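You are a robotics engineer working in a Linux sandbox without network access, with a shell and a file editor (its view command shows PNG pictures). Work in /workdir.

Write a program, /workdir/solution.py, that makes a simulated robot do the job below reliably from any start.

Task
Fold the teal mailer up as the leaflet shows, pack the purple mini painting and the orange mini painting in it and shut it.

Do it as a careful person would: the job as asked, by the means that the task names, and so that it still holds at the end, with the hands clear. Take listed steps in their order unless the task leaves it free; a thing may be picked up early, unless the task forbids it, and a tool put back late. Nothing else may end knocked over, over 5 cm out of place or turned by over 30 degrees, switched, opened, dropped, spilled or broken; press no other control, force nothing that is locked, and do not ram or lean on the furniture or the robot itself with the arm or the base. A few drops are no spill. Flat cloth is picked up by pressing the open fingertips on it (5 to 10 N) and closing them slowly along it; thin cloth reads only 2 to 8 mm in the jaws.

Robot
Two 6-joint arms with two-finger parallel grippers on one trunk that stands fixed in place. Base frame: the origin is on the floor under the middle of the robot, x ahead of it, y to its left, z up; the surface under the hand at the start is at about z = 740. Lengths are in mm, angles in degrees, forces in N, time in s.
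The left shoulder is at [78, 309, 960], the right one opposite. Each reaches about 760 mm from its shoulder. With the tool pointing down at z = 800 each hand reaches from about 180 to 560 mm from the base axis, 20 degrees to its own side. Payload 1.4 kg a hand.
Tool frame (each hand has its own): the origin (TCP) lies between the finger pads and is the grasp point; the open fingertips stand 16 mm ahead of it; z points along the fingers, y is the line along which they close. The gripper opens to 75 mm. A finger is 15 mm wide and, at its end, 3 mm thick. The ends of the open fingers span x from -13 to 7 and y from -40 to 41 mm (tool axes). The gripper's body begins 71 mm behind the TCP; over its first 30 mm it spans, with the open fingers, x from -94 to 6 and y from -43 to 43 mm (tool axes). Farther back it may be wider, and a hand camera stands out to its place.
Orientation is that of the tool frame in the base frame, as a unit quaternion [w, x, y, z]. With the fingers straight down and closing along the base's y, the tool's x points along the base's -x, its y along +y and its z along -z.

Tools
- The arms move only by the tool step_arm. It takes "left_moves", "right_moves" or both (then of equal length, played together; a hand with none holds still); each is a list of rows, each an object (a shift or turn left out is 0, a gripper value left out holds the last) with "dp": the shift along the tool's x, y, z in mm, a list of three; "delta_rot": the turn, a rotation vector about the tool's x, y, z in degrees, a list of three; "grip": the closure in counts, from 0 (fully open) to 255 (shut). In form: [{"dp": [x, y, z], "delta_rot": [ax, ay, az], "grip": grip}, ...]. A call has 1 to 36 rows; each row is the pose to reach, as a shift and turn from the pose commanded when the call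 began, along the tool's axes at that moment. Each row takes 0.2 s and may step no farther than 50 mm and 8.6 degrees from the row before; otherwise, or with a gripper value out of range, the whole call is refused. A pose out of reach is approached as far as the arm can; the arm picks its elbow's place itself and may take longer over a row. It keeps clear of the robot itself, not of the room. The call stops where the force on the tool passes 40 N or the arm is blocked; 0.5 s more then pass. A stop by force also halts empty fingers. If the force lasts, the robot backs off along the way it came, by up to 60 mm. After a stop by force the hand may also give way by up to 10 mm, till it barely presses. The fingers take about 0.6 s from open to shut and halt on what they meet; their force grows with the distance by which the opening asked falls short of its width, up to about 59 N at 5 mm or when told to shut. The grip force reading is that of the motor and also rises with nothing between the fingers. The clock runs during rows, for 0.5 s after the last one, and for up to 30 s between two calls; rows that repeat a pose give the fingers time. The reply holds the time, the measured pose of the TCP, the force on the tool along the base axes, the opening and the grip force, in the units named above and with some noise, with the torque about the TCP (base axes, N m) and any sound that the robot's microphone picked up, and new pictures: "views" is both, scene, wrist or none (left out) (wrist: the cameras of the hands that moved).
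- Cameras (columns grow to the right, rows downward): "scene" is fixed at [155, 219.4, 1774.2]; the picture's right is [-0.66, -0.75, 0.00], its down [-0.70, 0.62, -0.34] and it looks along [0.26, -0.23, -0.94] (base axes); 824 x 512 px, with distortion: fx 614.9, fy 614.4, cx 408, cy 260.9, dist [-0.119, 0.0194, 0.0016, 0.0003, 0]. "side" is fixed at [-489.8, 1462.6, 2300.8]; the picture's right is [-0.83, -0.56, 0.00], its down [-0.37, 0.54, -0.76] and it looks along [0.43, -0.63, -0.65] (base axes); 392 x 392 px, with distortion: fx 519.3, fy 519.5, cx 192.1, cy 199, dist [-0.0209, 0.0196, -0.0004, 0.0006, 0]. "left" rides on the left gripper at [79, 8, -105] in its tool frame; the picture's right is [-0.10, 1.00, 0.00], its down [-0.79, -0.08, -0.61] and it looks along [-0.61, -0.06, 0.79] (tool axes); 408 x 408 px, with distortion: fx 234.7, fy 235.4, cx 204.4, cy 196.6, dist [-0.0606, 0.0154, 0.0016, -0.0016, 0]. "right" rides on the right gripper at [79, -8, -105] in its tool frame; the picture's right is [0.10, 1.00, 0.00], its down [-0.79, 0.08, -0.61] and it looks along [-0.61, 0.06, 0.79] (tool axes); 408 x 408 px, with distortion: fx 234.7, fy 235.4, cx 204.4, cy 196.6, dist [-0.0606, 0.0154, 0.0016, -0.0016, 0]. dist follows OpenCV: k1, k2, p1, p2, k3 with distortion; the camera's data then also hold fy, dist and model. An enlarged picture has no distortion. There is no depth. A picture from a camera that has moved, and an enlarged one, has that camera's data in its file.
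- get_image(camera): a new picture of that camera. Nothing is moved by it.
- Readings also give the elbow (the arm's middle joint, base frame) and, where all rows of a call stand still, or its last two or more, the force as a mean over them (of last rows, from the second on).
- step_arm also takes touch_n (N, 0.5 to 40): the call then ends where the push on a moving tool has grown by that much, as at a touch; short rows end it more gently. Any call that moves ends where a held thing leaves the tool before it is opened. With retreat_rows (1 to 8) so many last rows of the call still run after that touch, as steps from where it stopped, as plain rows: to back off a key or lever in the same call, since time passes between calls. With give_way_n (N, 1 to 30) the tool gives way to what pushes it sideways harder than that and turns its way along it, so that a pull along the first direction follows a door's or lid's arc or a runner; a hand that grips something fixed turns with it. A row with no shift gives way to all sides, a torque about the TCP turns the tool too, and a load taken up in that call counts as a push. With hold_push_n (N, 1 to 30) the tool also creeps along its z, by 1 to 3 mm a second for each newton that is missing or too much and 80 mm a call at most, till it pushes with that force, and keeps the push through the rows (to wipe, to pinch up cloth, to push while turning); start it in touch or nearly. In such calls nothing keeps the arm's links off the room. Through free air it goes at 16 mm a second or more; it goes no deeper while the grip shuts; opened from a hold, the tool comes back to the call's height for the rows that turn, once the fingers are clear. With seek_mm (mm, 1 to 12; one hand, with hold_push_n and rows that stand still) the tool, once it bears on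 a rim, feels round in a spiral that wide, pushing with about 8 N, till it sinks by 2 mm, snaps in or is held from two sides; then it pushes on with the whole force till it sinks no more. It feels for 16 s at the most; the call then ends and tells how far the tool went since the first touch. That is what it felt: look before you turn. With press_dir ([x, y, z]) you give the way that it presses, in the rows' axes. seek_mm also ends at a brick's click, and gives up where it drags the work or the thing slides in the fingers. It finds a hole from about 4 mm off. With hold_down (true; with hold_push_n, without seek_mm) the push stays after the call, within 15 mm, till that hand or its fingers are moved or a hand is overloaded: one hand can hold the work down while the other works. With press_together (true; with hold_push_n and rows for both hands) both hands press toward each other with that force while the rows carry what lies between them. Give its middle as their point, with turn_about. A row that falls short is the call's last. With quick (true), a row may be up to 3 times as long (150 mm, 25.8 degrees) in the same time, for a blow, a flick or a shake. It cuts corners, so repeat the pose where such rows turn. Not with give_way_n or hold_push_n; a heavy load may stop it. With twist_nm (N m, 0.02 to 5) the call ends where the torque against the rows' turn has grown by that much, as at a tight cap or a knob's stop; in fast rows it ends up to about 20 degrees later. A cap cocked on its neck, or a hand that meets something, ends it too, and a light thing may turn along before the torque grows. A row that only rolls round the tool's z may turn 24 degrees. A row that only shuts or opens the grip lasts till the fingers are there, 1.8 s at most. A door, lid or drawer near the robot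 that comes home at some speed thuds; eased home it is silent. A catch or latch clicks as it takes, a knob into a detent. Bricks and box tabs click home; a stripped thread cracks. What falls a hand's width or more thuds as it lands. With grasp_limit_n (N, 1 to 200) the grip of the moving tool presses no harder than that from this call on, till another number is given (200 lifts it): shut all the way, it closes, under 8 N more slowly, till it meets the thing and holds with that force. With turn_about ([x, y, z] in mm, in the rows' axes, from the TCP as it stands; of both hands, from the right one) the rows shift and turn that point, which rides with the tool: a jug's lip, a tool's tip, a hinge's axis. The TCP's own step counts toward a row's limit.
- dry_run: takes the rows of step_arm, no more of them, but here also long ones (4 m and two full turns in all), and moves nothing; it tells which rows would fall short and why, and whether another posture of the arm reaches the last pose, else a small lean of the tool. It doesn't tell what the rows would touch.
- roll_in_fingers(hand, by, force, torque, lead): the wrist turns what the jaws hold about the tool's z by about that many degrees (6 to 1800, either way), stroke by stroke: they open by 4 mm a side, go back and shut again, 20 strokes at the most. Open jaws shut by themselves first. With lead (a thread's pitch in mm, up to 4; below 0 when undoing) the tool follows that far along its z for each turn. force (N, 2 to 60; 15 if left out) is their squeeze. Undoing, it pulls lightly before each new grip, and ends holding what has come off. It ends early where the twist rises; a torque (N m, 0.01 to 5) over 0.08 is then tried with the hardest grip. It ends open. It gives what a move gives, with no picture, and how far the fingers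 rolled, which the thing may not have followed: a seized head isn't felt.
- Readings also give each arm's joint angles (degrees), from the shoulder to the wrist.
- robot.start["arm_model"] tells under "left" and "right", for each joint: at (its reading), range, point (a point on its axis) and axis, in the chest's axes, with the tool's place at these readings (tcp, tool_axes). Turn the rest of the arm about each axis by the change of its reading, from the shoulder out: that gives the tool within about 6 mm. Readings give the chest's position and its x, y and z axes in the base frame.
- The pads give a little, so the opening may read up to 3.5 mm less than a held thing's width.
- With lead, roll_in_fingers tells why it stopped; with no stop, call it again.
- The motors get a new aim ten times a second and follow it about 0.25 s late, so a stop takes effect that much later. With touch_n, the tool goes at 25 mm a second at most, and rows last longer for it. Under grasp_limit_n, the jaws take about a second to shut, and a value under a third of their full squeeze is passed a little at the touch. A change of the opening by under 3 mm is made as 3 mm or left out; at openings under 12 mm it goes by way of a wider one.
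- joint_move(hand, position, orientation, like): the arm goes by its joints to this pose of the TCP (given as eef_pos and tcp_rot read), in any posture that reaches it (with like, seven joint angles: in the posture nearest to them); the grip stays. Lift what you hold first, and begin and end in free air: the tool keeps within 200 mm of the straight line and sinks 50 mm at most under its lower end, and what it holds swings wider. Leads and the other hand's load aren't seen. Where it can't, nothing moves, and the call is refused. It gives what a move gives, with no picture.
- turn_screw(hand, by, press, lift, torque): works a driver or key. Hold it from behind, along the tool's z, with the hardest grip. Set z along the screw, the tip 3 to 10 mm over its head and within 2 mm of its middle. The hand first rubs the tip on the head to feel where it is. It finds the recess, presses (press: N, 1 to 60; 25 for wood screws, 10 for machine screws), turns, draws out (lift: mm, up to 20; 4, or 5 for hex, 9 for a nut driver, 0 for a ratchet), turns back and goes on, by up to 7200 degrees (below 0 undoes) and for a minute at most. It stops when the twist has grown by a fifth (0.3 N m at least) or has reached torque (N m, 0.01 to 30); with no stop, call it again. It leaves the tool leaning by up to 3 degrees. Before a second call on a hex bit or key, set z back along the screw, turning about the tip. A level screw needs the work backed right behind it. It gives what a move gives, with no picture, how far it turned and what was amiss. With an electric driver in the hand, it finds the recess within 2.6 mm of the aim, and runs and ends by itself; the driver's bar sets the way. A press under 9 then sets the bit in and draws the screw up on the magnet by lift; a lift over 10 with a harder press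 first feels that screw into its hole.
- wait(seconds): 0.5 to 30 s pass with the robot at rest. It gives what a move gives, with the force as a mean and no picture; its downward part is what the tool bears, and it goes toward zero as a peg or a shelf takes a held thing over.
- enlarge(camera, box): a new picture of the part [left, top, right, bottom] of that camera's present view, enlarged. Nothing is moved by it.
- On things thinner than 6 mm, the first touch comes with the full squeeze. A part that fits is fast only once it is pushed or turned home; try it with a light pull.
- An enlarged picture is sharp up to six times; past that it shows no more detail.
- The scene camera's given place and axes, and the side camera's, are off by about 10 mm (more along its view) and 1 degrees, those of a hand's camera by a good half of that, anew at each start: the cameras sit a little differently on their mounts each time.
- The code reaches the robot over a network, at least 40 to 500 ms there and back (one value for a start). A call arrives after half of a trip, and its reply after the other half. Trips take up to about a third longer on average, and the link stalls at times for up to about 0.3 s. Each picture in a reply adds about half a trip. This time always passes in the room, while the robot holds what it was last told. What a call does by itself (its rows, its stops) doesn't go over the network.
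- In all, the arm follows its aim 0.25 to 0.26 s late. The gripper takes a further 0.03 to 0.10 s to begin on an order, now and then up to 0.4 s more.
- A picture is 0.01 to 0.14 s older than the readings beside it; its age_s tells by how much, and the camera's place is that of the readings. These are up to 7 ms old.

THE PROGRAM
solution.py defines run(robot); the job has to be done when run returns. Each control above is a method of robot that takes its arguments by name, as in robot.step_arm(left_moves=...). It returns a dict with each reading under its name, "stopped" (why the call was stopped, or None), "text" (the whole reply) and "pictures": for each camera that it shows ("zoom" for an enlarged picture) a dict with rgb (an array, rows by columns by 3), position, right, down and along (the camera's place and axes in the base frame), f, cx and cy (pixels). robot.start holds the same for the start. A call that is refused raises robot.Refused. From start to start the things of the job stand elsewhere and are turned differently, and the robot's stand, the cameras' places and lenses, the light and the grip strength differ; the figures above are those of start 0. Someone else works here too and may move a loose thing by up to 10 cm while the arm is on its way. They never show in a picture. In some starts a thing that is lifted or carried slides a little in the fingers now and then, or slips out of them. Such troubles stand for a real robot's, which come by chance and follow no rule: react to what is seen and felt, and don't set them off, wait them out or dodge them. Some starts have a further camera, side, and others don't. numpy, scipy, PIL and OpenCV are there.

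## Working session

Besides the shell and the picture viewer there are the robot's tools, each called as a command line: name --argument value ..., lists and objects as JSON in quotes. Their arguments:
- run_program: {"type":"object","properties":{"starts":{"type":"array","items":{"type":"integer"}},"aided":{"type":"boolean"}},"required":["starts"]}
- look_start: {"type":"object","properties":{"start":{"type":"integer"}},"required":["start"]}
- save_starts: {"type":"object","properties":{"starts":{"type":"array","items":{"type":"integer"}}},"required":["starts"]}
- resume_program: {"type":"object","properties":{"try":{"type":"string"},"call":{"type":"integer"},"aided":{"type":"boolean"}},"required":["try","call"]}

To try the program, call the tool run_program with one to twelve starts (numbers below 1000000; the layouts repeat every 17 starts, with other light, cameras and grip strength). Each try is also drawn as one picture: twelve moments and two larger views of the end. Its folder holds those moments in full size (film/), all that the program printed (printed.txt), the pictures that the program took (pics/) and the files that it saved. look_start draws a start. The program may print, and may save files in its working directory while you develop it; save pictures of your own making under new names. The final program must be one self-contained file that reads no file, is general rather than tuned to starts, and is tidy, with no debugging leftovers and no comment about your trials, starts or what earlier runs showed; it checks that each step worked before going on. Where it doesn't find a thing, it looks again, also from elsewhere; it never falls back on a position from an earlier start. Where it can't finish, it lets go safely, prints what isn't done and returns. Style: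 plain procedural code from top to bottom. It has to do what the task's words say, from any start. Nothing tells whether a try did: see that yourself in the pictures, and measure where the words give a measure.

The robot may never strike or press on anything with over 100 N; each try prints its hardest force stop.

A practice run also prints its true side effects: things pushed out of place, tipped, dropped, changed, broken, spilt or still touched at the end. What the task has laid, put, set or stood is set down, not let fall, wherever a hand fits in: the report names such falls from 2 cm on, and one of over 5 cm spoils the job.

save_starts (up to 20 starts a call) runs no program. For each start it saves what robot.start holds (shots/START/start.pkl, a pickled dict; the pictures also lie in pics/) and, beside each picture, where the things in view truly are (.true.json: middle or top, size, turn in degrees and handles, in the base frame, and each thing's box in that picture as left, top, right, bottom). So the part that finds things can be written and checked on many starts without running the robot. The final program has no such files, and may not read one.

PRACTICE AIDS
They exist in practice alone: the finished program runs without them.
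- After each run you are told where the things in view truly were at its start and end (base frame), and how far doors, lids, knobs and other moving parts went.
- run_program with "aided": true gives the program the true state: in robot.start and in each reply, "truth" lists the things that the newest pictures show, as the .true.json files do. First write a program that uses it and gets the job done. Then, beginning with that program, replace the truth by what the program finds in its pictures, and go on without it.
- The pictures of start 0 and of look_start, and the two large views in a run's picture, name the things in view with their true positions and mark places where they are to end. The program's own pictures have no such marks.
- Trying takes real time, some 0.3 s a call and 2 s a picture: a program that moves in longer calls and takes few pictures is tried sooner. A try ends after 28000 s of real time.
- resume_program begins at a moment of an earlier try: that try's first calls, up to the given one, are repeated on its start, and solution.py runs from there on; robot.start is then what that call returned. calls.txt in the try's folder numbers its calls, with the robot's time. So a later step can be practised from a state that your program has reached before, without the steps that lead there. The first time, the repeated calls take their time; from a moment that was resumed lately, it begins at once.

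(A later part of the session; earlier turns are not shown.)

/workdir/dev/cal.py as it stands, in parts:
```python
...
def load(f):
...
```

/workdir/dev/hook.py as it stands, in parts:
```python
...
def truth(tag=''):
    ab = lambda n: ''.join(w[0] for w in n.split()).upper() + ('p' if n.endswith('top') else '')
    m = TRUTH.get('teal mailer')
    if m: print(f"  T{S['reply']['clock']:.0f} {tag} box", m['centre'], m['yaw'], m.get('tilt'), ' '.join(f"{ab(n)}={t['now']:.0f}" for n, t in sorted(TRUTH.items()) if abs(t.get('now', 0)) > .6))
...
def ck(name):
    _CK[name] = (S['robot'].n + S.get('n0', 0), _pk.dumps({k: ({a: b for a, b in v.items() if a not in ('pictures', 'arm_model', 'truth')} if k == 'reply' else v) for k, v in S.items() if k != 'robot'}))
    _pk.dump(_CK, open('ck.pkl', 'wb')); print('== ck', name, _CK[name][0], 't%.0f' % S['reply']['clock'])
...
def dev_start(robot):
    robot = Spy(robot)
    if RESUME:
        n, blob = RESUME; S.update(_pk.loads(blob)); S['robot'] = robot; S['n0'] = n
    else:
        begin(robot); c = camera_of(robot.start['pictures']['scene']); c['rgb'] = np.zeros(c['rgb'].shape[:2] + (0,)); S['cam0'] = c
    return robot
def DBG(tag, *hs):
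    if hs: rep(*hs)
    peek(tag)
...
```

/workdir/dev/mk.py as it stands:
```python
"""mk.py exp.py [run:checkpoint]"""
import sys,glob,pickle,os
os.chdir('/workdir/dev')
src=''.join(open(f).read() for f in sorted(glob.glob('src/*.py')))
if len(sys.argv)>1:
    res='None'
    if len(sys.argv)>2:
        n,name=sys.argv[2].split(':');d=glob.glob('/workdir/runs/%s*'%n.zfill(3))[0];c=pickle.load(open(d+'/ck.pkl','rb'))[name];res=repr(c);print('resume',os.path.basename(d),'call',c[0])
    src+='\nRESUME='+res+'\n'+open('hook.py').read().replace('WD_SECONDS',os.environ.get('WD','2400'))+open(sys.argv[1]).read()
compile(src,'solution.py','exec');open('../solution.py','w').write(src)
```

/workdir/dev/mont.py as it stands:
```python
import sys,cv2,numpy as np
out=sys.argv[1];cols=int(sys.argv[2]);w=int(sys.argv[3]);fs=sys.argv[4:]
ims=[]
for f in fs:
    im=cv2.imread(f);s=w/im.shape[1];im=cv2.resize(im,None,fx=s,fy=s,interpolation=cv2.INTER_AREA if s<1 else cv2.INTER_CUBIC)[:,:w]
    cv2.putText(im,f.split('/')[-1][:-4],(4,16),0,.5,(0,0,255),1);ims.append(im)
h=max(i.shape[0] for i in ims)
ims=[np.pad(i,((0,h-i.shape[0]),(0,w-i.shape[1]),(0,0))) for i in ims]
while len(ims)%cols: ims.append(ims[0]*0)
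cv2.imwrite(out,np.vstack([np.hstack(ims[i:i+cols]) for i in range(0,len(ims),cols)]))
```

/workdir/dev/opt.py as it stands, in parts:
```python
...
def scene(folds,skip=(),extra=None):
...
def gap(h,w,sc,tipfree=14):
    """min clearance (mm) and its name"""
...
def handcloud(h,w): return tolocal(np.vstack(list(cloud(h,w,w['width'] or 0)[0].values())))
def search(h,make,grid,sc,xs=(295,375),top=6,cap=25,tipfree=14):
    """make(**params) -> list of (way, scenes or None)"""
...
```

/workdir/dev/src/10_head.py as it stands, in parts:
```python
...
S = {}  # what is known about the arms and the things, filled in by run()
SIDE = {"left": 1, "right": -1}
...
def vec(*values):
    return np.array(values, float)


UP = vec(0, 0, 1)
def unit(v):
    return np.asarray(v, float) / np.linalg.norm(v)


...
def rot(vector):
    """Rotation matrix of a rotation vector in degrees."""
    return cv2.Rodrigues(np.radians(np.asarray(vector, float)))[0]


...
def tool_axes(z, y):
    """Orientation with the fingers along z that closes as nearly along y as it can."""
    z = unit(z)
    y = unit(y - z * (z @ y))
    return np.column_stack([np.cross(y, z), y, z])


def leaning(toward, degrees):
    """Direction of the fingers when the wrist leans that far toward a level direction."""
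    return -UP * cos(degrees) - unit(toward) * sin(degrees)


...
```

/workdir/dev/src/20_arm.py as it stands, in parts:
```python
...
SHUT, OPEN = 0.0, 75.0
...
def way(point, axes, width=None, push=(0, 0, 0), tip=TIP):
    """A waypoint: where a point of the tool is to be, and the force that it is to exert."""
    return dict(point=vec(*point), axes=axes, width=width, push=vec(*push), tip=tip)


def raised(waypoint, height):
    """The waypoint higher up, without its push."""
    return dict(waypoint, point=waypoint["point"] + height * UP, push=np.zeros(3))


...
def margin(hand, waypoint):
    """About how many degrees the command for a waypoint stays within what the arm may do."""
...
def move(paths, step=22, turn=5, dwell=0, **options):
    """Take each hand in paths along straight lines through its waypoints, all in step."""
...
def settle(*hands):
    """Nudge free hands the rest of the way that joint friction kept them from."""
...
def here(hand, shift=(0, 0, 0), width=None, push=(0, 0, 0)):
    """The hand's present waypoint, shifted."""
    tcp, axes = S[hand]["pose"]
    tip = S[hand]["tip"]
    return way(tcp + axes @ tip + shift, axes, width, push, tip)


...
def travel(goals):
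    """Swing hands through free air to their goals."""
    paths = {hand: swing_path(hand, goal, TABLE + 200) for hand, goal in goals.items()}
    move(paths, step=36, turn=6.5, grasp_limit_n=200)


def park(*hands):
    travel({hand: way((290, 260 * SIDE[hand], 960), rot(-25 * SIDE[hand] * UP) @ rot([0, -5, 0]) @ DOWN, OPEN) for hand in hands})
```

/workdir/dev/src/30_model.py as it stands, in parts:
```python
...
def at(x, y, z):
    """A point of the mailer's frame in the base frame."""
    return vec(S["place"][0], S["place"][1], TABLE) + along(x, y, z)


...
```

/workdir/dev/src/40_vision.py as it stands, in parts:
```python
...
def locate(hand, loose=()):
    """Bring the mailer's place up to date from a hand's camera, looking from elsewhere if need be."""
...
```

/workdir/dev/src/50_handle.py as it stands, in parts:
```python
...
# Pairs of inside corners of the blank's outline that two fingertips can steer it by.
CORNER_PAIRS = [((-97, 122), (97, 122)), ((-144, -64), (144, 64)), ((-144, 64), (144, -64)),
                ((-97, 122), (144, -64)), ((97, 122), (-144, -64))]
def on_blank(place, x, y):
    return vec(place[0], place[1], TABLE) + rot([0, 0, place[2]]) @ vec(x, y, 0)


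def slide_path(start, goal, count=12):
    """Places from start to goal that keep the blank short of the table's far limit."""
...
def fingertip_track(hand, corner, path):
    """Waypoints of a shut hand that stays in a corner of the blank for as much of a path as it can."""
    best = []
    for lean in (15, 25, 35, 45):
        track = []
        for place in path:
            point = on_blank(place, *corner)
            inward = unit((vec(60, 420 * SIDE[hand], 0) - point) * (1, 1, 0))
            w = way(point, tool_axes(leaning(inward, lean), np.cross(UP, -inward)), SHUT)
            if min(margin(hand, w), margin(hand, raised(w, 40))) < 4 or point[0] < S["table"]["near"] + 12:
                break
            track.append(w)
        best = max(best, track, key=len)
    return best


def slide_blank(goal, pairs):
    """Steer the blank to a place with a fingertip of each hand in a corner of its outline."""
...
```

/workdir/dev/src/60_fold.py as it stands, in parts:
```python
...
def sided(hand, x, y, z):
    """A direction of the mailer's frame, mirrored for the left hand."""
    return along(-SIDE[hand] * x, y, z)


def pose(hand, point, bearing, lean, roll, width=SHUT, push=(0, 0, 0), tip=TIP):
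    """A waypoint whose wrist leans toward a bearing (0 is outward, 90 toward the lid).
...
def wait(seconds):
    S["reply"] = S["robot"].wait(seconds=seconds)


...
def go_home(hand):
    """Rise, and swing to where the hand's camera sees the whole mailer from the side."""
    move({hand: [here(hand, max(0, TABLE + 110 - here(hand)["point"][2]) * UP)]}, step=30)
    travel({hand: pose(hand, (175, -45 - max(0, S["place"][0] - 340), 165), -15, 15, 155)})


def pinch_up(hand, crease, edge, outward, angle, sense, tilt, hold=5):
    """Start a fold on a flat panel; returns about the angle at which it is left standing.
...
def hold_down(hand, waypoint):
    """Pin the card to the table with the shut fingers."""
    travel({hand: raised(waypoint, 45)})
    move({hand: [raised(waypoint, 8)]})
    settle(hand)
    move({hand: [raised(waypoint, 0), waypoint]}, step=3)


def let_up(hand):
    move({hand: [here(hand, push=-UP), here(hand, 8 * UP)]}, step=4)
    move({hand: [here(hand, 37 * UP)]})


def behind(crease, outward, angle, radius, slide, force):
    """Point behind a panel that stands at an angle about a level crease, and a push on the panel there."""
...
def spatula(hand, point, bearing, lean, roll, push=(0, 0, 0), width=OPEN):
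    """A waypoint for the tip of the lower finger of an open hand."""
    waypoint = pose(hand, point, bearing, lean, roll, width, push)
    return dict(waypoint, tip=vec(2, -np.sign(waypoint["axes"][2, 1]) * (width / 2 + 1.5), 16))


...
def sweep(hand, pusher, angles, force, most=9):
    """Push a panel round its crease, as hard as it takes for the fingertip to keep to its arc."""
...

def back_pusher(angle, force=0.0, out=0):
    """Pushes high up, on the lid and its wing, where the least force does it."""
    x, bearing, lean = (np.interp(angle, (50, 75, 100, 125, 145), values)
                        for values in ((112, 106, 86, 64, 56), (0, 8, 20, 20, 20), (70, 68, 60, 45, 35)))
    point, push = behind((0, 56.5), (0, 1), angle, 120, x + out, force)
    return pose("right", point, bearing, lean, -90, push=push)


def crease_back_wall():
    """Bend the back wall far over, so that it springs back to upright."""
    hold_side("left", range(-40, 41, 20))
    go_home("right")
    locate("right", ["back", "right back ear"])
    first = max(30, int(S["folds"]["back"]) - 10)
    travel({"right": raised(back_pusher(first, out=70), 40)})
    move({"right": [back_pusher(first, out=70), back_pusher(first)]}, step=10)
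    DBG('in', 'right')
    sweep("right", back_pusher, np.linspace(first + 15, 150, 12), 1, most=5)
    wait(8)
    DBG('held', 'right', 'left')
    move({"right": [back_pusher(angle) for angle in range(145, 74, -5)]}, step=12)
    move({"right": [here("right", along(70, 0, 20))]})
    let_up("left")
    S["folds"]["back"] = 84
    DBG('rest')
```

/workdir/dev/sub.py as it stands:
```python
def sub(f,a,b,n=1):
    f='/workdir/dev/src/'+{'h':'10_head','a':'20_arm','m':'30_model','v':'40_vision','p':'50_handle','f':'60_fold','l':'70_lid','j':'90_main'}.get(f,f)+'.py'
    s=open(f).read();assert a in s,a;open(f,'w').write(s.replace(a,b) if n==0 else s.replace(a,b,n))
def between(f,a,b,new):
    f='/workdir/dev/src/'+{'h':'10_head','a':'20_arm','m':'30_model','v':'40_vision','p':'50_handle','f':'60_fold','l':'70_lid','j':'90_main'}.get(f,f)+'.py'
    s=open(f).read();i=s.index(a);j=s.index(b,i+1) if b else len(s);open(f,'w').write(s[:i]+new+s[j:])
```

resume_program --try "038_start11" --call 209 --aided true

```text
start 11: the program ran to its end; ended at 411 s after 34 calls; force stops 0; side effects: none; picture: runs/039_start11/film.png
truly, at the start (base frame, mm): teal mailer middle [405.0, 61.0, 741.0], turned -70.0 degrees; purple mini painting middle [314.0, -186.0, 749.0], turned -115.0 degrees; teal mailer inside top [409.0, 62.0, 743.0], turned -70.0 degrees; orange mini painting middle [477.0, -279.0, 749.0], turned 2.0 degrees; teal mailer left front ear middle [285.0, 134.0, 741.0], turned to -0.0 degrees (shut 90.0, open 0.0); teal mailer front wall middle [323.0, 30.0, 741.0], turned to 0.0 degrees (shut 90.0, open 0.0); teal mailer left outer wall middle [363.0, 173.0, 741.0], turned to -0.0 degrees (shut 90.0, open 0.0); teal mailer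 left wall top middle [351.0, 206.0, 741.0], turned to 0.0 degrees (shut 90.0, open 0.0); teal mailer right front ear middle [362.0, -72.0, 741.0], turned to -0.0 degrees (shut 90.0, open 0.0); teal mailer left inner wall middle [339.0, 238.0, 741.0], turned to 0.0 degrees (shut 90.0, open 0.0); teal mailer right inner wall middle [471.0, -117.0, 741.0], turned to 0.0 degrees (shut 90.0, open 0.0); teal mailer left back ear middle [448.0, 194.0, 741.0], turned to 0.0 degrees (shut 90.0, open 0.0); teal mailer right wall top middle [459.0, -84.0, 741.0], turned to 0.0 degrees (shut 90.0, open 0.0); teal mailer back wall middle [488.0, 91.0, 741.0], turned to -0.0 degrees (shut 90.0, open 0.0); teal mailer right outer wall middle [447.0, -52.0, 741.0], turned to -0.0 degrees (shut 90.0, open 0.0); teal mailer right back ear middle [524.0, -12.0, 741.0], turned to 0.0 degrees (shut 90.0, open 0.0)
truly, at the end (base frame, mm): teal mailer middle [345.0, 41.0, 742.0], turned -93.0 degrees; purple mini painting middle [278.0, -337.0, 749.0], turned 179.0 degrees; teal mailer inside top [349.0, 41.0, 743.0], turned -93.0 degrees; orange mini painting middle [498.0, -341.0, 749.0], turned -1.0 degrees; teal mailer left lid wing middle [417.0, 137.0, 859.0], turned to 0.1 degrees (shut 90.0, open 0.0); teal mailer right lid wing middle [406.0, -63.0, 859.0], turned to -2.2 degrees (shut 90.0, open 0.0); teal mailer right inner wall middle [334.0, -148.0, 743.0], turned to 1.3 degrees (shut 90.0, open 0.0); teal mailer right wall top middle [336.0, -114.0, 742.0], turned to 1.3 degrees (shut 90.0, open 0.0); teal mailer left inner wall middle [356.0, 230.0, 742.0], turned to -0.0 degrees (shut 90.0, open 0.0); teal mailer left wall top middle [354.0, 195.0, 742.0], turned to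 1.1 degrees (shut 90.0, open 0.0); teal mailer right front ear middle [252.0, -64.0, 742.0], turned to 0.1 degrees (shut 90.0, open 0.0); teal mailer left front ear middle [265.0, 155.0, 742.0], turned to 1.4 degrees (shut 90.0, open 0.0); teal mailer right outer wall middle [338.0, -79.0, 742.0], turned to 0.0 degrees (shut 90.0, open 0.0); teal mailer left outer wall middle [352.0, 161.0, 741.0], turned to -0.0 degrees (shut 90.0, open 0.0); teal mailer left back ear middle [412.0, 147.0, 771.0], turned to -1.0 degrees (shut 90.0, open 0.0); teal mailer right back ear middle [400.0, -73.0, 771.0], turned to -2.1 degrees (shut 90.0, open 0.0)
truly, parts that move: teal mailer left front ear turns from 90 (shut) to 0 (open) degrees: -0 at the start, -0 to 2.2 on the way, 1.4 at the end; teal mailer front wall turns from 90 (shut) to 0 (open) degrees: 0 at the start, 0 to 0 on the way, 0 at the end; teal mailer left outer wall turns from 90 (shut) to 0 (open) degrees: -0 at the start, -0.1 to 2.2 on the way, -0 at the end; teal mailer left wall top turns from 90 (shut) to 0 (open) degrees: 0 at the start, 0 to 1.1 on the way, 1.1 at the end; teal mailer right front ear turns from 90 (shut) to 0 (open) degrees: -0 at the start, -0 to 0.1 on the way, 0.1 at the end; teal mailer left inner wall turns from 90 (shut) to 0 (open) degrees: 0 at the start, 0 to 0 on the way, -0 at the end; teal mailer right inner wall turns from 90 (shut) to 0 (open) degrees: 0 at the start, 0 to 1.3 on the way, 1.3 at the end; teal mailer left back ear turns from 90 (shut) to 0 (open) degrees: 0 at the start, -9.5 to 0.1 on the way, -1 at the end
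   t361 r [112.2 146.7  73.2] e[ 0.2 -3.6 -3.3] o0.0/39.3
  T361 in box [346.0, 41.0, 742.0] -93.0 0 BW=50 RBE=19 RLW=-5 TF=-1
[56:F0.7 e-0,-4,-3][65:F0.9 e-0,0,-2][73:F0.4 e2,-4,-5][82:F0.5 e2,-0,-3][90:F1.2 e2,4,0][99:F1.3 e1,1,0][107:F1.1 e0,-1,-1][116:F1.5 e1,3,0][124:F1.1 e1,-2,-2][133:F1.2 e0,1,-0][141:F1.6 e4,4,0][150:F2.5 e5,6,2]   t389 r [ 60.6 -39.6  67.3] e[4.6 5.3 1.5] o0.0/39.2 l [-145.6  -42.6    4.9] e[-0.3 -1.3  1.9] o0.0/39.1
  T389 held box [345.0, 41.0, 742.0] -93.0 0 BW=139 LBE=-10 LFE=1 LWTp=1 L=16 RBE=-11 RLW=-2 TF=-1
  T400 rest box [345.0, 41.0, 742.0] -93.0 0 BW=82 LBE=-1 LFE=1 LWTp=1 L=6 RBE=-2 RIW=1 RLW=-2 RWTp=1 TF=-1
== ck back 243 t411
```

```bash
cd /workdir/dev; cat > o2.py <<'E'
from opt import *
def G(hand,crease,edge,outward,sense,tilt,turn):
    width = np.linalg.norm(vec(*edge) - vec(*crease))
    line = unit(sided(hand, *(vec(*edge) - vec(*crease)), 0))
    hinge = np.cross(sided(hand, *outward, 0), UP)
    sense *= -SIDE[hand]
    axes = rot(hinge * turn) @ tool_axes(-UP, sense * line) @ rot([0, -tilt, 0])
    inner = vec(2 + np.clip(tilt / 4, -4, 4), -sense * width / 2, 16)
    point = at(0, 0, 3) + sided(hand, *crease, 0) - 1.5 * line
    return way(point, axes, width, -14 * UP, inner)
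if __name__=='__main__':
 sc=[scene(dict(back=84,lid=6))]
 for x in (370,385,410,430):
  S['place']=vec(x,20,-90)
  for sense in (1,-1):
   for X in (62,):
    o=[]
    for tilt in (-20,0,10,20,30,40):
      last=None;why=''
      for t in range(-4,91,4):
        w=G('right',(X,-56.5),(X,-119.3),(0,-1),sense,tilt,t);m=margin('right',w)
        if m<1: why='m';break
        g=gap('right',w,sc)
        if g[0]<4 and 'fin/table' not in g[1]: why=g[1];break
        last=t
      o.append(f'{tilt}:{last}({why})')
    print(x,sense,X,*o)
E
python3 o2.py
```

```text
370 1 62 -20:24(m) 0:24(arm/flap) 10:28(arm/flap) 20:28(arm/flap) 30:32(arm/RW) 40:None(m)
370 -1 62 -20:None(m) 0:None(m) 10:None(m) 20:None(m) 30:None(m) 40:None(m)
385 1 62 -20:20(m) 0:24(arm/flap) 10:24(arm/flap) 20:28(arm/flap) 30:32(arm/RW) 40:36(arm/RW)
385 -1 62 -20:None(m) 0:None(m) 10:None(m) 20:None(m) 30:None(m) 40:None(m)
410 1 62 -20:16(m) 0:24(arm/flap) 10:24(arm/flap) 20:28(arm/flap) 30:32(arm/RW) 40:32(arm/RW)
410 -1 62 -20:None(m) 0:None(m) 10:None(m) 20:None(m) 30:None(m) 40:None(m)
430 1 62 -20:16(m) 0:24(arm/flap) 10:24(arm/flap) 20:28(arm/flap) 30:32(arm/RW) 40:32(arm/RW)
430 -1 62 -20:None(m) 0:None(m) 10:None(m) 20:None(m) 30:None(m) 40:None(m)
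```

```bash
cd /workdir/dev; sed -i 's/back=84,lid=6/back=52,lid=0/; s/for sense in (1,-1)/for sense in (1,)/; s/for X in (62,)/for X in (30,62)/' o2.py; python3 o2.py; python3 - <<'E'
import pickle,glob,json
for i in range(17):
    f=glob.glob(f'/workdir/shots/{i}/pics/*scene*.true.json') or glob.glob(f'/workdir/shots/{i}/**/*scene*.true.json',recursive=True)
    t=json.load(open(f[0])); t=t if isinstance(t,list) else t.get('things',t)
    if i==0: print([x['name'] for x in t])
    m=[x for x in t if x['name']=='teal mailer'][0]; print(i,m['centre'],m['yaw'],[ (x['name'][:6],x.get('centre'),x.get('yaw')) for x in t if 'mailer' not in x['name']])
E
```

```text
370 1 30 -20:16(m) 0:36(m) 10:40(m) 20:48(m) 30:56(m) 40:None(m)
370 1 62 -20:24(m) 0:40(m) 10:44(m) 20:48(m) 30:56(m) 40:None(m)
385 1 30 -20:16(m) 0:32(m) 10:40(m) 20:44(m) 30:52(m) 40:60(m)
385 1 62 -20:20(m) 0:36(m) 10:40(m) 20:48(m) 30:52(m) 40:56(m)
410 1 30 -20:12(m) 0:28(m) 10:36(m) 20:40(m) 30:48(m) 40:56(m)
410 1 62 -20:16(m) 0:32(m) 10:36(m) 20:44(m) 30:48(m) 40:52(m)
430 1 30 -20:8(m) 0:24(m) 10:32(m) 20:36(m) 30:44(m) 40:52(m)
430 1 62 -20:16(m) 0:28(m) 10:32(m) 20:40(m) 30:44(m) 40:52(m)
['teal mailer', 'purple mini painting', 'teal mailer inside', 'orange mini painting', 'teal mailer right inner wall', 'teal mailer right front ear', 'teal mailer right wall top', 'teal mailer right outer wall', 'teal mailer left inner wall', 'teal mailer right back ear', 'teal mailer front wall', 'teal mailer left wall top', 'teal mailer left outer wall', 'teal mailer back wall', 'teal mailer left back ear', 'teal mailer right lid wing']
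0 [412.0, 61.0, 741.0] -79.0 [('purple', [296.0, -256.0, 749.0], 50.0), ('orange', [457.0, -276.0, 749.0], -26.0)]
1 [335.0, 201.0, 741.0] -132.0 [('purple', [255.0, -224.0, 749.0], 115.0), ('orange', [385.0, -144.0, 749.0], 16.0)]
2 [400.0, 217.0, 741.0] -26.0 [('purple', [333.0, -202.0, 749.0], -55.0), ('orange', [576.0, -34.0, 749.0], 76.0)]
3 [306.0, 155.0, 741.0] -166.0 [('purple', [208.0, -163.0, 749.0], -17.0), ('orange', [463.0, -170.0, 749.0], 66.0)]
4 [316.0, 67.0, 741.0] -66.0 [('purple', [338.0, -314.0, 749.0], -49.0), ('orange', [482.0, -229.0, 749.0], 84.0)]
5 [280.0, 42.0, 741.0] -84.0 [('purple', [244.0, -334.0, 749.0], 78.0), ('orange', [521.0, -201.0, 749.0], 18.0)]
6 [454.0, 139.0, 741.0] 49.0 [('purple', [551.0, -137.0, 749.0], 64.0), ('orange', [407.0, -123.0, 749.0], 76.0)]
7 [323.0, 199.0, 741.0] -108.0 [('purple', [353.0, -182.0, 749.0], -9.0), ('orange', [553.0, -90.0, 749.0], 62.0)]
8 [337.0, 148.0, 741.0] -81.0 [('purple', [231.0, -116.0, 749.0], 81.0), ('orange', [424.0, -203.0, 749.0], 102.0)]
9 [358.0, 193.0, 741.0] -69.0 [('purple', [413.0, -178.0, 749.0], -68.0), ('orange', [555.0, -47.0, 749.0], -26.0)]
10 [380.0, -3.0, 741.0] -65.0 [('purple', [250.0, -315.0, 749.0], -98.0), ('orange', [203.0, -148.0, 749.0], -61.0)]
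11 [405.0, 61.0, 741.0] -70.0 [('purple', [314.0, -186.0, 749.0], -115.0), ('orange', [477.0, -279.0, 749.0], 2.0)]
12 [307.0, 132.0, 741.0] -55.0 [('purple', [292.0, -189.0, 749.0], 66.0), ('orange', [410.0, -179.0, 749.0], 63.0)]
13 [406.0, 162.0, 741.0] -101.0 [('purple', [425.0, -284.0, 749.0], -94.0), ('orange', [561.0, -176.0, 749.0], 108.0)]
14 [352.0, 299.0, 741.0] -97.0 [('purple', [445.0, -45.0, 749.0], -46.0), ('orange', [274.0, -7.0, 749.0], 51.0)]
15 [416.0, 43.0, 741.0] -92.0 [('purple', [426.0, -284.0, 749.0], -79.0), ('orange', [589.0, -198.0, 749.0], 7.0)]
16 [494.0, 83.0, 741.0] 12.0 [('purple', [361.0, -220.0, 749.0], 56.0), ('orange', [617.0, -93.0, 749.0], 36.0)]
```

```bash
cd /workdir/dev; cat > o3.py <<'E'
from opt import *
def P(a,x,b,lean,roll,r=50):
    p,push=behind((0,-56.5),(0,-1),a,r,x,4);p[2]=max(p[2],5)
    return spatula('right',p,b,lean,roll,push)
S['place']=vec(385,20,-90)
for A in (15,45,70,95,120,143):
  sc=[scene({'back':84,'lid':6,'front':A},skip=['right front ear'] if A<90 else [])]
  print(A)
  search('right',lambda b,lean,roll:[(P(A,72,b,lean,roll),None)],dict(b=(0,-10,-20,-35,-50,-65),lean=(25,40,55,65,72),roll=(-110,-90,-70,-45)),sc,top=6,xs=(385,430),cap=14)
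E
time python3 o3.py
```

```text
15
(11.9, 13, 12, 'fin/front', {'b': 0, 'lean': 25, 'roll': -90})
(11.0, 12, 11, 'fin/front', {'b': -10, 'lean': 25, 'roll': -90})
(10.8, 13, 11, 'fin/front', {'b': -20, 'lean': 25, 'roll': -90})
(9.1, 31, 9, 'fin/front', {'b': 0, 'lean': 25, 'roll': -45})
(9.0, 20, 9, 'fin/front', {'b': 0, 'lean': 25, 'roll': -70})
(8.1, 8, 8, 'fin/front', {'b': 0, 'lean': 25, 'roll': -110})
45
(3.9, 9, 4, 'fin/front', {'b': -50, 'lean': 55, 'roll': -70})
(3.6, 11, 4, 'fin/front', {'b': -50, 'lean': 55, 'roll': -90})
(2.7, 10, 3, 'fin/front', {'b': -65, 'lean': 55, 'roll': -90})
(2.1, 29, 2, 'fin/front', {'b': 0, 'lean': 25, 'roll': -70})
(0.8, 7, 1, 'fin/front', {'b': -10, 'lean': 72, 'roll': -90})
(0.7, 12, 1, 'fin/front', {'b': 0, 'lean': 72, 'roll': -110})
70
(11.7, 11, 12, 'fin/front', {'b': -50, 'lean': 55, 'roll': -70})
(9.8, 13, 10, 'fin/front', {'b': -65, 'lean': 55, 'roll': -90})
(7.1, 8, 7, 'fin/front', {'b': -35, 'lean': 65, 'roll': -90})
(6.4, 3, 6, 'fin/front', {'b': -35, 'lean': 65, 'roll': -70})
(5.7, 9, 6, 'fin/front', {'b': -65, 'lean': 55, 'roll': -110})
(5.5, 4, 6, 'fin/front', {'b': -35, 'lean': 40, 'roll': -45})
95
(13.5, 6, 14, 'fin/RFE', {'b': -65, 'lean': 65, 'roll': -90})
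(12.5, 16, 12, 'fin/RFE', {'b': -65, 'lean': 55, 'roll': -90})
(12.0, 6, 12, 'fin/RFE', {'b': -65, 'lean': 65, 'roll': -110})
(11.9, 13, 12, 'fin/RFE', {'b': -65, 'lean': 55, 'roll': -110})
(8.9, 17, 9, 'fin/RFE', {'b': -65, 'lean': 25, 'roll': -90})
(7.9, 13, 8, 'fin/RFE', {'b': -50, 'lean': 55, 'roll': -70})
120
(14.0, 27, 18, 'fin/RFE', {'b': -65, 'lean': 40, 'roll': -110})
(14.0, 19, 17, 'fin/RFE', {'b': -65, 'lean': 40, 'roll': -90})
(14.0, 19, 18, 'fin/RFE', {'b': -65, 'lean': 55, 'roll': -90})
(14.0, 16, 20, 'fin/RFE', {'b': -65, 'lean': 55, 'roll': -110})
(14.0, 11, 23, 'fin/RFE', {'b': -65, 'lean': 65, 'roll': -110})
(14.0, 10, 20, 'fin/RFE', {'b': -65, 'lean': 65, 'roll': -90})
143
(14.0, 27, 18, 'fin/RW', {'b': -65, 'lean': 40, 'roll': -110})
(14.0, 22, 23, 'fin/RFE', {'b': -65, 'lean': 55, 'roll': -90})
(14.0, 21, 14, 'fin/RFE', {'b': -20, 'lean': 65, 'roll': -110})
(14.0, 21, 24, 'fin/RFE', {'b': -65, 'lean': 40, 'roll': -90})
(14.0, 18, 15, 'fin/RFE', {'b': -35, 'lean': 55, 'roll': -110})
(14.0, 18, 16, 'fin/RFE', {'b': -50, 'lean': 40, 'roll': -70})
real	0m16.368s
user	0m16.392s
sys	0m0.055s
```

```bash
cd /workdir/dev; python3 - <<'E'
from sub import *
sub('f','def crease_back_wall():','''def front_pusher(angle, force=0.0, out=0):
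    x, radius, bearing, lean = (np.interp(angle, (20, 45, 70, 95, 143), values) for values in (
        (72, 68, 62, 58, 58), (44, 48, 50, 50, 50), (-12, -35, -55, -62, -62), (68, 60, 54, 50, 40)))
    point, push = behind((0, -56.5), (0, -1), angle, radius, x + out, force)
    point[2] = max(point[2], 5)
    return spatula("right", point, bearing, lean, -90, push)


def crease_back_wall():''')
E
cat > o3.py <<'E'
from opt import *
for x in (375,385,430):
  S['place']=vec(x,20,-90)
  print(x,[(A,round(margin('right',front_pusher(A,f,o))),round(gap('right',front_pusher(A,f,o),[scene({'back':84,'lid':6})])[0])) for A,f,o in ((10,0,90),(10,0,0),(25,3,0),(35,4,0),(45,4,0),(60,5,0),(70,5,0),(95,5,0),(120,5,0),(143,5,0))])
S['place']=vec(385,20,-90)
sc=[scene({'back':b,'lid':6,'front':A},extra=handcloud('right',front_pusher(A))) for A,b in((143,90),(120,80),(95,84),(60,84),(25,84))]
search('left',lambda x,y,b,lean,roll:[(pose('left',(x,y,2),b,lean,roll,push=(0,0,-16)),None)],dict(x=(10,30,50),y=(12,22,32),b=(-50,-30,-10),lean=(15,25,35),roll=(-180,-150,-30,0,150)),sc,top=8,xs=(385,430))
E
time python3 o3.py
```

```text
375 [(10, -4, 9), (10, -4, 9), (25, -3, 37), (35, -1, 52), (45, 4, 64), (60, 12, 78), (70, 14, 86), (95, 18, 96), (120, 20, 68), (143, 22, 12)]
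385 [(10, 0, 9), (10, 0, 9), (25, 1, 37), (35, 2, 52), (45, 6, 64), (60, 14, 78), (70, 16, 86), (95, 19, 96), (120, 21, 68), (143, 22, 12)]
430 [(10, 15, 9), (10, 15, 9), (25, 16, 37), (35, 16, 52), (45, 18, 64), (60, 23, 78), (70, 24, 86), (95, 23, 96), (120, 25, 68), (143, 26, 12)]
(5.6, 47, 6, 'body/LW', {'x': 50, 'y': 22, 'b': -30, 'lean': 25, 'roll': 150})
(0.2, 44, 0, 'body/LFE', {'x': 50, 'y': 32, 'b': -30, 'lean': 35, 'roll': 150})
(0.0, 44, 0, 'body/front', {'x': 30, 'y': 32, 'b': -30, 'lean': 35, 'roll': 150})
(-0.2, 39, 0, 'body/LW', {'x': 50, 'y': 22, 'b': -10, 'lean': 35, 'roll': 150})
(-0.4, 48, 0, 'body/lid', {'x': 30, 'y': 12, 'b': -10, 'lean': 35, 'roll': -180})
(-0.5, 5, 0, 'body/LFE', {'x': 50, 'y': 22, 'b': -30, 'lean': 25, 'roll': -30})
(-0.6, 42, -1, 'body/lid', {'x': 30, 'y': 22, 'b': -10, 'lean': 25, 'roll': 150})
(-0.7, 39, -1, 'body/lid', {'x': 50, 'y': 22, 'b': -50, 'lean': 25, 'roll': 150})
real	0m28.350s
user	0m28.313s
sys	0m0.073s
```

```bash
cd /workdir/dev; python3 - <<'E'
from sub import *
sub('f','(-12, -35, -55, -62, -62), (68, 60, 54, 50, 40)','(-5, -30, -55, -62, -62), (68, 60, 54, 50, 40)')
E
cat > o3.py <<'E'
from opt import *
for x in (385,395,430):
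  S['place']=vec(x,20,-90)
  print(x,[(A,round(margin('right',front_pusher(A,f,o))),round(gap('right',front_pusher(A,f,o),[scene({'back':52})])[0])) for A,f,o in ((10,0,90),(10,0,0),(25,3,0),(35,4,0),(45,4,0),(60,5,0),(70,5,0),(95,5,0),(120,5,0),(143,5,0))])
  print('  back',[(A,round(margin('right',back_pusher(A,2,o)))) for A,o in((40,70),(40,0),(60,0),(80,0),(100,0),(120,0),(150,0))])
S['place']=vec(395,20,-90)
sc=[scene({'back':b,'front':A},extra=handcloud('right',front_pusher(A))) for A,b in((143,56),(120,56),(95,56),(60,56),(25,56))]
search('left',lambda x,y,b,lean,roll:[(pose('left',(x,y,2),b,lean,roll,push=(0,0,-16)),None)],dict(x=(10,30),y=(22,32,42),b=(-20,0,20),lean=(15,25,35),roll=(-180,-150,-30,0,150)),sc,top=8,xs=(395,430))
E
time python3 o3.py
```

```text
385 [(10, 4, 9), (10, 4, 9), (25, 4, 32), (35, 3, 50), (45, 6, 64), (60, 14, 78), (70, 16, 86), (95, 19, 96), (120, 21, 97), (143, 22, 83)]
  back [(40, -6), (40, 16), (60, 18), (80, 20), (100, 13), (120, 32), (150, 39)]
395 [(10, 7, 9), (10, 7, 9), (25, 7, 32), (35, 6, 50), (45, 8, 64), (60, 16, 78), (70, 18, 86), (95, 20, 96), (120, 22, 97), (143, 23, 83)]
  back [(40, -12), (40, 14), (60, 18), (80, 17), (100, 10), (120, 30), (150, 42)]
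430 [(10, 19, 9), (10, 19, 9), (25, 19, 32), (35, 18, 50), (45, 19, 64), (60, 23, 78), (70, 24, 86), (95, 23, 96), (120, 25, 97), (143, 26, 83)]
  back [(40, -46), (40, -22), (60, -10), (80, -10), (100, -10), (120, 21), (150, 40)]
(16.0, 29, 16, 'fin/table', {'x': 30, 'y': 42, 'b': 0, 'lean': 35, 'roll': 150})
(14.2, 57, 14, 'body/front', {'x': 30, 'y': 32, 'b': 0, 'lean': 35, 'roll': -180})
(14.1, 33, 14, 'body/lid', {'x': 30, 'y': 22, 'b': 20, 'lean': 35, 'roll': -180})
(11.9, 55, 12, 'body/lid', {'x': 10, 'y': 22, 'b': 0, 'lean': 35, 'roll': -150})
(11.9, 55, 12, 'body/lid', {'x': 30, 'y': 22, 'b': 0, 'lean': 35, 'roll': -150})
(11.1, 36, 11, 'fin/front', {'x': 30, 'y': 22, 'b': -20, 'lean': 35, 'roll': -150})
(10.7, 52, 11, 'body/front', {'x': 30, 'y': 42, 'b': -20, 'lean': 35, 'roll': -180})
(10.7, 29, 11, 'body/front', {'x': 30, 'y': 32, 'b': 0, 'lean': 35, 'roll': 150})
real	0m41.566s
user	0m41.204s
sys	0m0.070s
```

```bash
cd /workdir/dev; python3 - <<'E'
from sub import *
between('f','def back_pusher(','def front_pusher(','''def back_pusher(angle, force=0.0, out=0):
    """Pushes high up, on the lid and its wing, where little force does it."""
    x, radius, bearing, lean = (np.interp(angle, (50, 75, 100, 125, 145), values) for values in (
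        (104, 102, 88, 66, 58), (98, 112, 118, 114, 106), (0, 6, 15, 20, 20), (70, 68, 60, 45, 35)))
    point, push = behind((0, 56.5), (0, 1), angle, radius, x + out, force)
    return pose("right", point, bearing, lean, -90, push=push)


''')
sub('f','def crease_back_wall():','''def start_front_wall():
    S["folds"]["front"] = pinch_up("right", (62, -56.5), (62, -119.3), (0, -1), 54, 1, 30, hold=7)
    go_home("right")
    locate("right", ["front", "back"])
    DBG('front')


def crease_front_wall():
    hold_down("left", pose("left", (25, 30, 3), 0, 35, -170, push=(0, 0, -17)))
    first = max(5, S["folds"]["front"] - 12)
    travel({"right": raised(front_pusher(first, out=90), 70)})
    move({"right": [front_pusher(first, out=90)]})
    settle("right")
    move({"right": [front_pusher(first)]}, step=6)
    DBG('in', 'right')
    sweep("right", front_pusher, np.linspace(first + 14, 146, 15), 1)
    wait(8)
    DBG('held', 'right', 'left')
    move({"right": [front_pusher(angle) for angle in range(140, 69, -5)]}, step=8)
    move({"right": [here("right", 60 * UP)]})
    let_up("left")
    S["folds"]["front"] = 84
    DBG('rest')


def crease_back_wall():''')
sub('f','out=70), 40)','out=50), 40)');sub('f','[back_pusher(first, out=70)','[back_pusher(first, out=50)')
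sub('p','''CORNER_PAIRS =''','''FRONT_CORNERS = [((-144, -64), (144, -64))]
CORNER_PAIRS =''')
E
cat > o3.py <<'E'
from opt import *
for x in (385,395,410):
  S['place']=vec(x,20,-90)
  print('  back',[(A,round(margin('right',back_pusher(A,2,o)))) for A,o in((40,50),(40,0),(60,0),(80,0),(100,0),(120,0),(150,0))])
  S['table']=dict(near=150,far=900)
  print([[ (len(t),t and round(np.degrees(np.arccos(-t[0]['axes'][2,2])))) for t in [fingertip_track(h,c,slide_path(vec(x0,20,-90),S['place']))]] for x0 in (290,320,350) for h,c in zip(SIDE,FRONT_CORNERS[0])])
E
time python3 o3.py
```

```text
  back [(40, 16), (40, 17), (60, 18), (80, 21), (100, 25), (120, 34), (150, 42)]
[[(0, [])], [(0, [])], [(0, [])], [(0, [])], [(13, 15)], [(13, 15)]]
  back [(40, 16), (40, 17), (60, 18), (80, 21), (100, 22), (120, 31), (150, 45)]
[[(0, [])], [(0, [])], [(0, [])], [(0, [])], [(13, 15)], [(13, 15)]]
  back [(40, 1), (40, 17), (60, 18), (80, 21), (100, 18), (120, 28), (150, 43)]
[[(0, [])], [(0, [])], [(0, [])], [(0, [])], [(13, 15)], [(13, 15)]]
real	0m0.674s
user	0m0.724s
sys	0m0.085s
```

```bash
cd /workdir/dev; python3 - <<'E'
from sub import *
sub('p','''    for lean in (15, 25, 35, 45):
        track = []''','''    for lean, roll in ((15, 0), (25, 0), (35, 0), (45, 0), (10, -80), (25, -80)):
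        track = []''')
sub('p','np.cross(UP, -inward)), SHUT)','np.cross(UP, -inward)) @ rot(SIDE[hand] * roll * UP), SHUT)')
E
python3 o3.py; sed -i 's/(10, -80), (25, -80)/(10, 80), (25, 80)/' src/50_handle.py; python3 o3.py;  python3 - <<'E'
from opt import *
for x in (226,256):
  for b,lean in ((0,0),(0,20),(20,20),(-30,20)):
    S['place']=vec(x+64,20,-90);print(x,b,lean,[(r,round(margin('right',pose('right',(144,-64,0),b,lean,r,push=(0,0,-3))))) for r in range(-180,180,30)])
E
```

```text
  back [(40, 16), (40, 17), (60, 18), (80, 21), (100, 25), (120, 34), (150, 42)]
[[(0, [])], [(0, [])], [(0, [])], [(0, [])], [(13, 15)], [(13, 15)]]
  back [(40, 16), (40, 17), (60, 18), (80, 21), (100, 22), (120, 31), (150, 45)]
[[(0, [])], [(0, [])], [(0, [])], [(0, [])], [(13, 15)], [(13, 15)]]
  back [(40, 1), (40, 17), (60, 18), (80, 21), (100, 18), (120, 28), (150, 43)]
[[(0, [])], [(0, [])], [(0, [])], [(0, [])], [(13, 15)], [(13, 15)]]
  back [(40, 16), (40, 17), (60, 18), (80, 21), (100, 25), (120, 34), (150, 42)]
[[(0, [])], [(0, [])], [(0, [])], [(0, [])], [(13, 15)], [(13, 15)]]
  back [(40, 16), (40, 17), (60, 18), (80, 21), (100, 22), (120, 31), (150, 45)]
[[(0, [])], [(0, [])], [(0, [])], [(0, [])], [(13, 15)], [(13, 15)]]
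  back [(40, 1), (40, 17), (60, 18), (80, 21), (100, 18), (120, 28), (150, 43)]
[[(0, [])], [(0, [])], [(0, [])], [(0, [])], [(13, 15)], [(13, 15)]]
226 0 0 [(-180, 7), (-150, 3), (-120, -1), (-90, -1), (-60, -1), (-30, 2), (0, -10), (30, -46), (60, -42), (90, -6), (120, -13), (150, -6)]
226 0 20 [(-180, 6), (-150, 0), (-120, -8), (-90, -4), (-60, 0), (-30, 6), (0, 4), (30, -32), (60, -54), (90, -17), (120, -14), (150, -7)]
226 20 20 [(-180, 1), (-150, 11), (-120, 2), (-90, -3), (-60, 0), (-30, 5), (0, 11), (30, -5), (60, -40), (90, -46), (120, -10), (150, -8)]
226 -30 20 [(-180, -7), (-150, -11), (-120, -8), (-90, -4), (-60, 0), (-30, -3), (0, -40), (30, -45), (60, -8), (90, -18), (120, -12), (150, 0)]
256 0 0 [(-180, 17), (-150, 12), (-120, 3), (-90, 0), (-60, 3), (-30, 11), (0, -6), (30, -40), (60, -48), (90, -12), (120, -3), (150, 4)]
256 0 20 [(-180, 16), (-150, 10), (-120, 0), (-90, -2), (-60, 4), (-30, 13), (0, 7), (30, -27), (60, -60), (90, -23), (120, -4), (150, 3)]
256 20 20 [(-180, 11), (-150, 21), (-120, 12), (-90, 5), (-60, 6), (-30, 12), (0, 21), (30, -2), (60, -36), (90, -51), (120, -15), (150, 2)]
256 -30 20 [(-180, 3), (-150, -7), (-120, -8), (-90, -4), (-60, 4), (-30, 1), (0, -34), (30, -52), (60, -15), (90, -9), (120, -2), (150, 10)]
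```

```bash
cd /workdir/dev; python3 - <<'E'
from sub import *
between('p','    for lean, roll in ((15, 0)','            if min(margin','''    for lean, sideways in ((15, False), (25, False), (35, False), (45, False), (20, True)):
        track = []
        for place in path:
            point = on_blank(place, *corner)
            toward = vec(.34, .94 * SIDE[hand], 0) if sideways else (vec(60, 420 * SIDE[hand], 0) - point) * (1, 1, 0)
            w = way(point, tool_axes(leaning(toward, lean), np.cross(UP, toward if sideways else -toward)), SHUT)
''')
E
python3 o3.py | grep -v back; cat > x2.py <<'E'
def run(robot):
    dev_start(robot)
    go_home('right'); locate('right',['back']); print(S['folds'],S['table'])
    slide_blank(vec(395,S['place'][1],-90),FRONT_CORNERS); truth('slid'); park('left'); ck('slid')
    start_front_wall(); ck('front0')
    crease_front_wall(); ck('front1')
    crease_back_wall(); go_home('left'); go_home('right'); ck('back')
E
python3 mk.py x2.py 38:back1
```

```text
[[(13, 20)], [(13, 20)], [(13, 20)], [(13, 20)], [(13, 15)], [(13, 15)]]
[[(13, 20)], [(13, 20)], [(13, 20)], [(13, 20)], [(13, 15)], [(13, 15)]]
[[(13, 20)], [(13, 20)], [(13, 20)], [(13, 20)], [(13, 15)], [(13, 15)]]
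resume 038_start11 call 209
```

resume_program --try "038_start11" --call 209 --aided true

```text
start 11: the program crashed; ended at 422 s after 63 calls; force stops 0; side effects: none; picture: runs/040_start11/film.png
truly, at the start (base frame, mm): teal mailer middle [405.0, 61.0, 741.0], turned -70.0 degrees; purple mini painting middle [314.0, -186.0, 749.0], turned -115.0 degrees; teal mailer inside top [409.0, 62.0, 743.0], turned -70.0 degrees; orange mini painting middle [477.0, -279.0, 749.0], turned 2.0 degrees; teal mailer left front ear middle [285.0, 134.0, 741.0], turned to -0.0 degrees (shut 90.0, open 0.0); teal mailer front wall middle [323.0, 30.0, 741.0], turned to 0.0 degrees (shut 90.0, open 0.0); teal mailer left outer wall middle [363.0, 173.0, 741.0], turned to -0.0 degrees (shut 90.0, open 0.0); teal mailer left wall top middle [351.0, 206.0, 741.0], turned to 0.0 degrees (shut 90.0, open 0.0); teal mailer right front ear middle [362.0, -72.0, 741.0], turned to -0.0 degrees (shut 90.0, open 0.0); teal mailer left inner wall middle [339.0, 238.0, 741.0], turned to 0.0 degrees (shut 90.0, open 0.0); teal mailer right inner wall middle [471.0, -117.0, 741.0], turned to 0.0 degrees (shut 90.0, open 0.0); teal mailer left back ear middle [448.0, 194.0, 741.0], turned to 0.0 degrees (shut 90.0, open 0.0); teal mailer right wall top middle [459.0, -84.0, 741.0], turned to 0.0 degrees (shut 90.0, open 0.0); teal mailer back wall middle [488.0, 91.0, 741.0], turned to -0.0 degrees (shut 90.0, open 0.0); teal mailer right outer wall middle [447.0, -52.0, 741.0], turned to -0.0 degrees (shut 90.0, open 0.0); teal mailer right back ear middle [524.0, -12.0, 741.0], turned to 0.0 degrees (shut 90.0, open 0.0)
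truly, at the end (base frame, mm): teal mailer middle [378.0, 40.0, 741.0], turned -93.0 degrees; purple mini painting middle [278.0, -337.0, 749.0], turned 179.0 degrees; teal mailer inside top [382.0, 40.0, 743.0], turned -93.0 degrees; orange mini painting middle [498.0, -341.0, 749.0], turned -1.0 degrees; teal mailer left front ear middle [298.0, 155.0, 742.0], turned to 0.1 degrees (shut 90.0, open 0.0); teal mailer right front ear middle [286.0, -65.0, 742.0], turned to 0.0 degrees (shut 90.0, open 0.0); teal mailer right wall top middle [370.0, -115.0, 742.0], turned to 0.0 degrees (shut 90.0, open 0.0); teal mailer right outer wall middle [372.0, -80.0, 741.0], turned to 0.0 degrees (shut 90.0, open 0.0); teal mailer left wall top middle [387.0, 195.0, 742.0], turned to 0.0 degrees (shut 90.0, open 0.0); teal mailer left outer wall middle [385.0, 160.0, 742.0], turned to 0.0 degrees (shut 90.0, open 0.0); teal mailer right inner wall middle [368.0, -149.0, 742.0], turned to -0.0 degrees (shut 90.0, open 0.0); teal mailer left inner wall middle [389.0, 229.0, 742.0], turned to -0.0 degrees (shut 90.0, open 0.0); teal mailer right back ear middle [443.0, -72.0, 769.0], turned to 18.5 degrees (shut 90.0, open 0.0); teal mailer left back ear middle [461.0, 146.0, 764.0], turned to 0.1 degrees (shut 90.0, open 0.0); teal mailer front wall middle [291.0, 45.0, 742.0], turned to 0.0 degrees (shut 90.0, open 0.0); teal mailer right lid wing middle [508.0, -68.0, 829.0], turned to -4.8 degrees (shut 90.0, open 0.0)
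truly, parts that move: teal mailer left front ear turns from 90 (shut) to 0 (open) degrees: -0 at the start, -0 to 0.2 on the way, 0.1 at the end; teal mailer front wall turns from 90 (shut) to 0 (open) degrees: 0 at the start, 0 to 0 on the way, 0 at the end; teal mailer left outer wall turns from 90 (shut) to 0 (open) degrees: -0 at the start, -0 to -0 on the way, 0 at the end; teal mailer left wall top turns from 90 (shut) to 0 (open) degrees: 0 at the start, 0 to 0 on the way, 0 at the end; teal mailer right front ear turns from 90 (shut) to 0 (open) degrees: -0 at the start, -0 to -0 on the way, 0 at the end; teal mailer left inner wall turns from 90 (shut) to 0 (open) degrees: 0 at the start, 0 to 0 on the way, -0 at the end; teal mailer right inner wall turns from 90 (shut) to 0 (open) degrees: 0 at the start, 0 to 0 on the way, -0 at the end; teal mailer left back ear turns from 90 (shut) to 0 (open) degrees: 0 at the start, 0 to 0.1 on the way, 0.1 at the end
{'right back ear': np.float64(17.7591625655764), 'back': np.float64(50.95087296203844)} {'near': np.float64(225.0), 'far': np.float64(750.0), 'right': np.float64(-490.0)}
Traceback (most recent call last):
  File "solution.py", line 1252, in run
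    slide_blank(vec(395,S['place'][1],-90),FRONT_CORNERS); truth('slid'); park('left'); ck('slid')
    ~~~~~~~~~~~^^^^^^^^^^^^^^^^^^^^^^^^^^^^^^^^^^^^^^^^^^
  File "solution.py", line 889, in slide_blank
    raise Trouble("the blank could not be slid into place")
<run_path>.Trouble: the blank could not be slid into place
```

```bash
cd /workdir/runs/040_start11; ls film; python3 ../../dev/mont.py /tmp/m.png 3 500 film/0[6-9]* film/1[01]*; tail -64 calls.txt | awk '{printf "%s %s %s; ", $1,$2,substr($4,1,4)}'
```

```text
00_335s.png
01_335s.png
02_355s.png
03_355s.png
04_374s.png
05_374s.png
06_396s.png
07_396s.png
08_419s.png
09_419s.png
10_422s.png
11_422s.png
209 335.5 enla; 210 337.0 step; 211 342.2 step; 212 342.4 get_; 213 345.7 step; 214 346.0 get_; 215 347.4 step; 216 348.3 step; 217 349.3 step; 218 350.2 step; 219 351.6 step; 220 355.0 step; 221 357.2 step; 222 357.4 get_; 223 358.8 step; 224 359.0 get_; 225 360.4 step; 226 361.3 step; 227 362.3 step; 228 363.2 step; 229 364.6 step; 230 367.8 step; 231 369.9 step; 232 370.1 get_; 233 371.6 step; 234 371.8 get_; 235 373.2 step; 236 374.2 step; 237 375.1 step; 238 376.2 step; 239 377.5 step; 240 380.7 step; 241 382.9 step; 242 383.1 get_; 243 384.4 step; 244 384.7 get_; 245 386.0 step; 246 387.0 step; 247 387.9 step; 248 389.0 step; 249 390.4 step; 250 393.7 step; 251 395.9 step; 252 396.1 get_; 253 397.4 step; 254 397.7 get_; 255 399.1 step; 256 400.0 step; 257 401.0 step; 258 401.9 step; 259 403.3 step; 260 406.5 step; 261 408.6 step; 262 408.9 get_; 263 410.3 step; 264 410.5 get_; 265 412.1 step; 266 413.1 step; 267 414.0 step; 268 414.9 step; 269 416.3 step; 270 419.5 step; 271 421.6 step; 272 421.9 get_; 
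```

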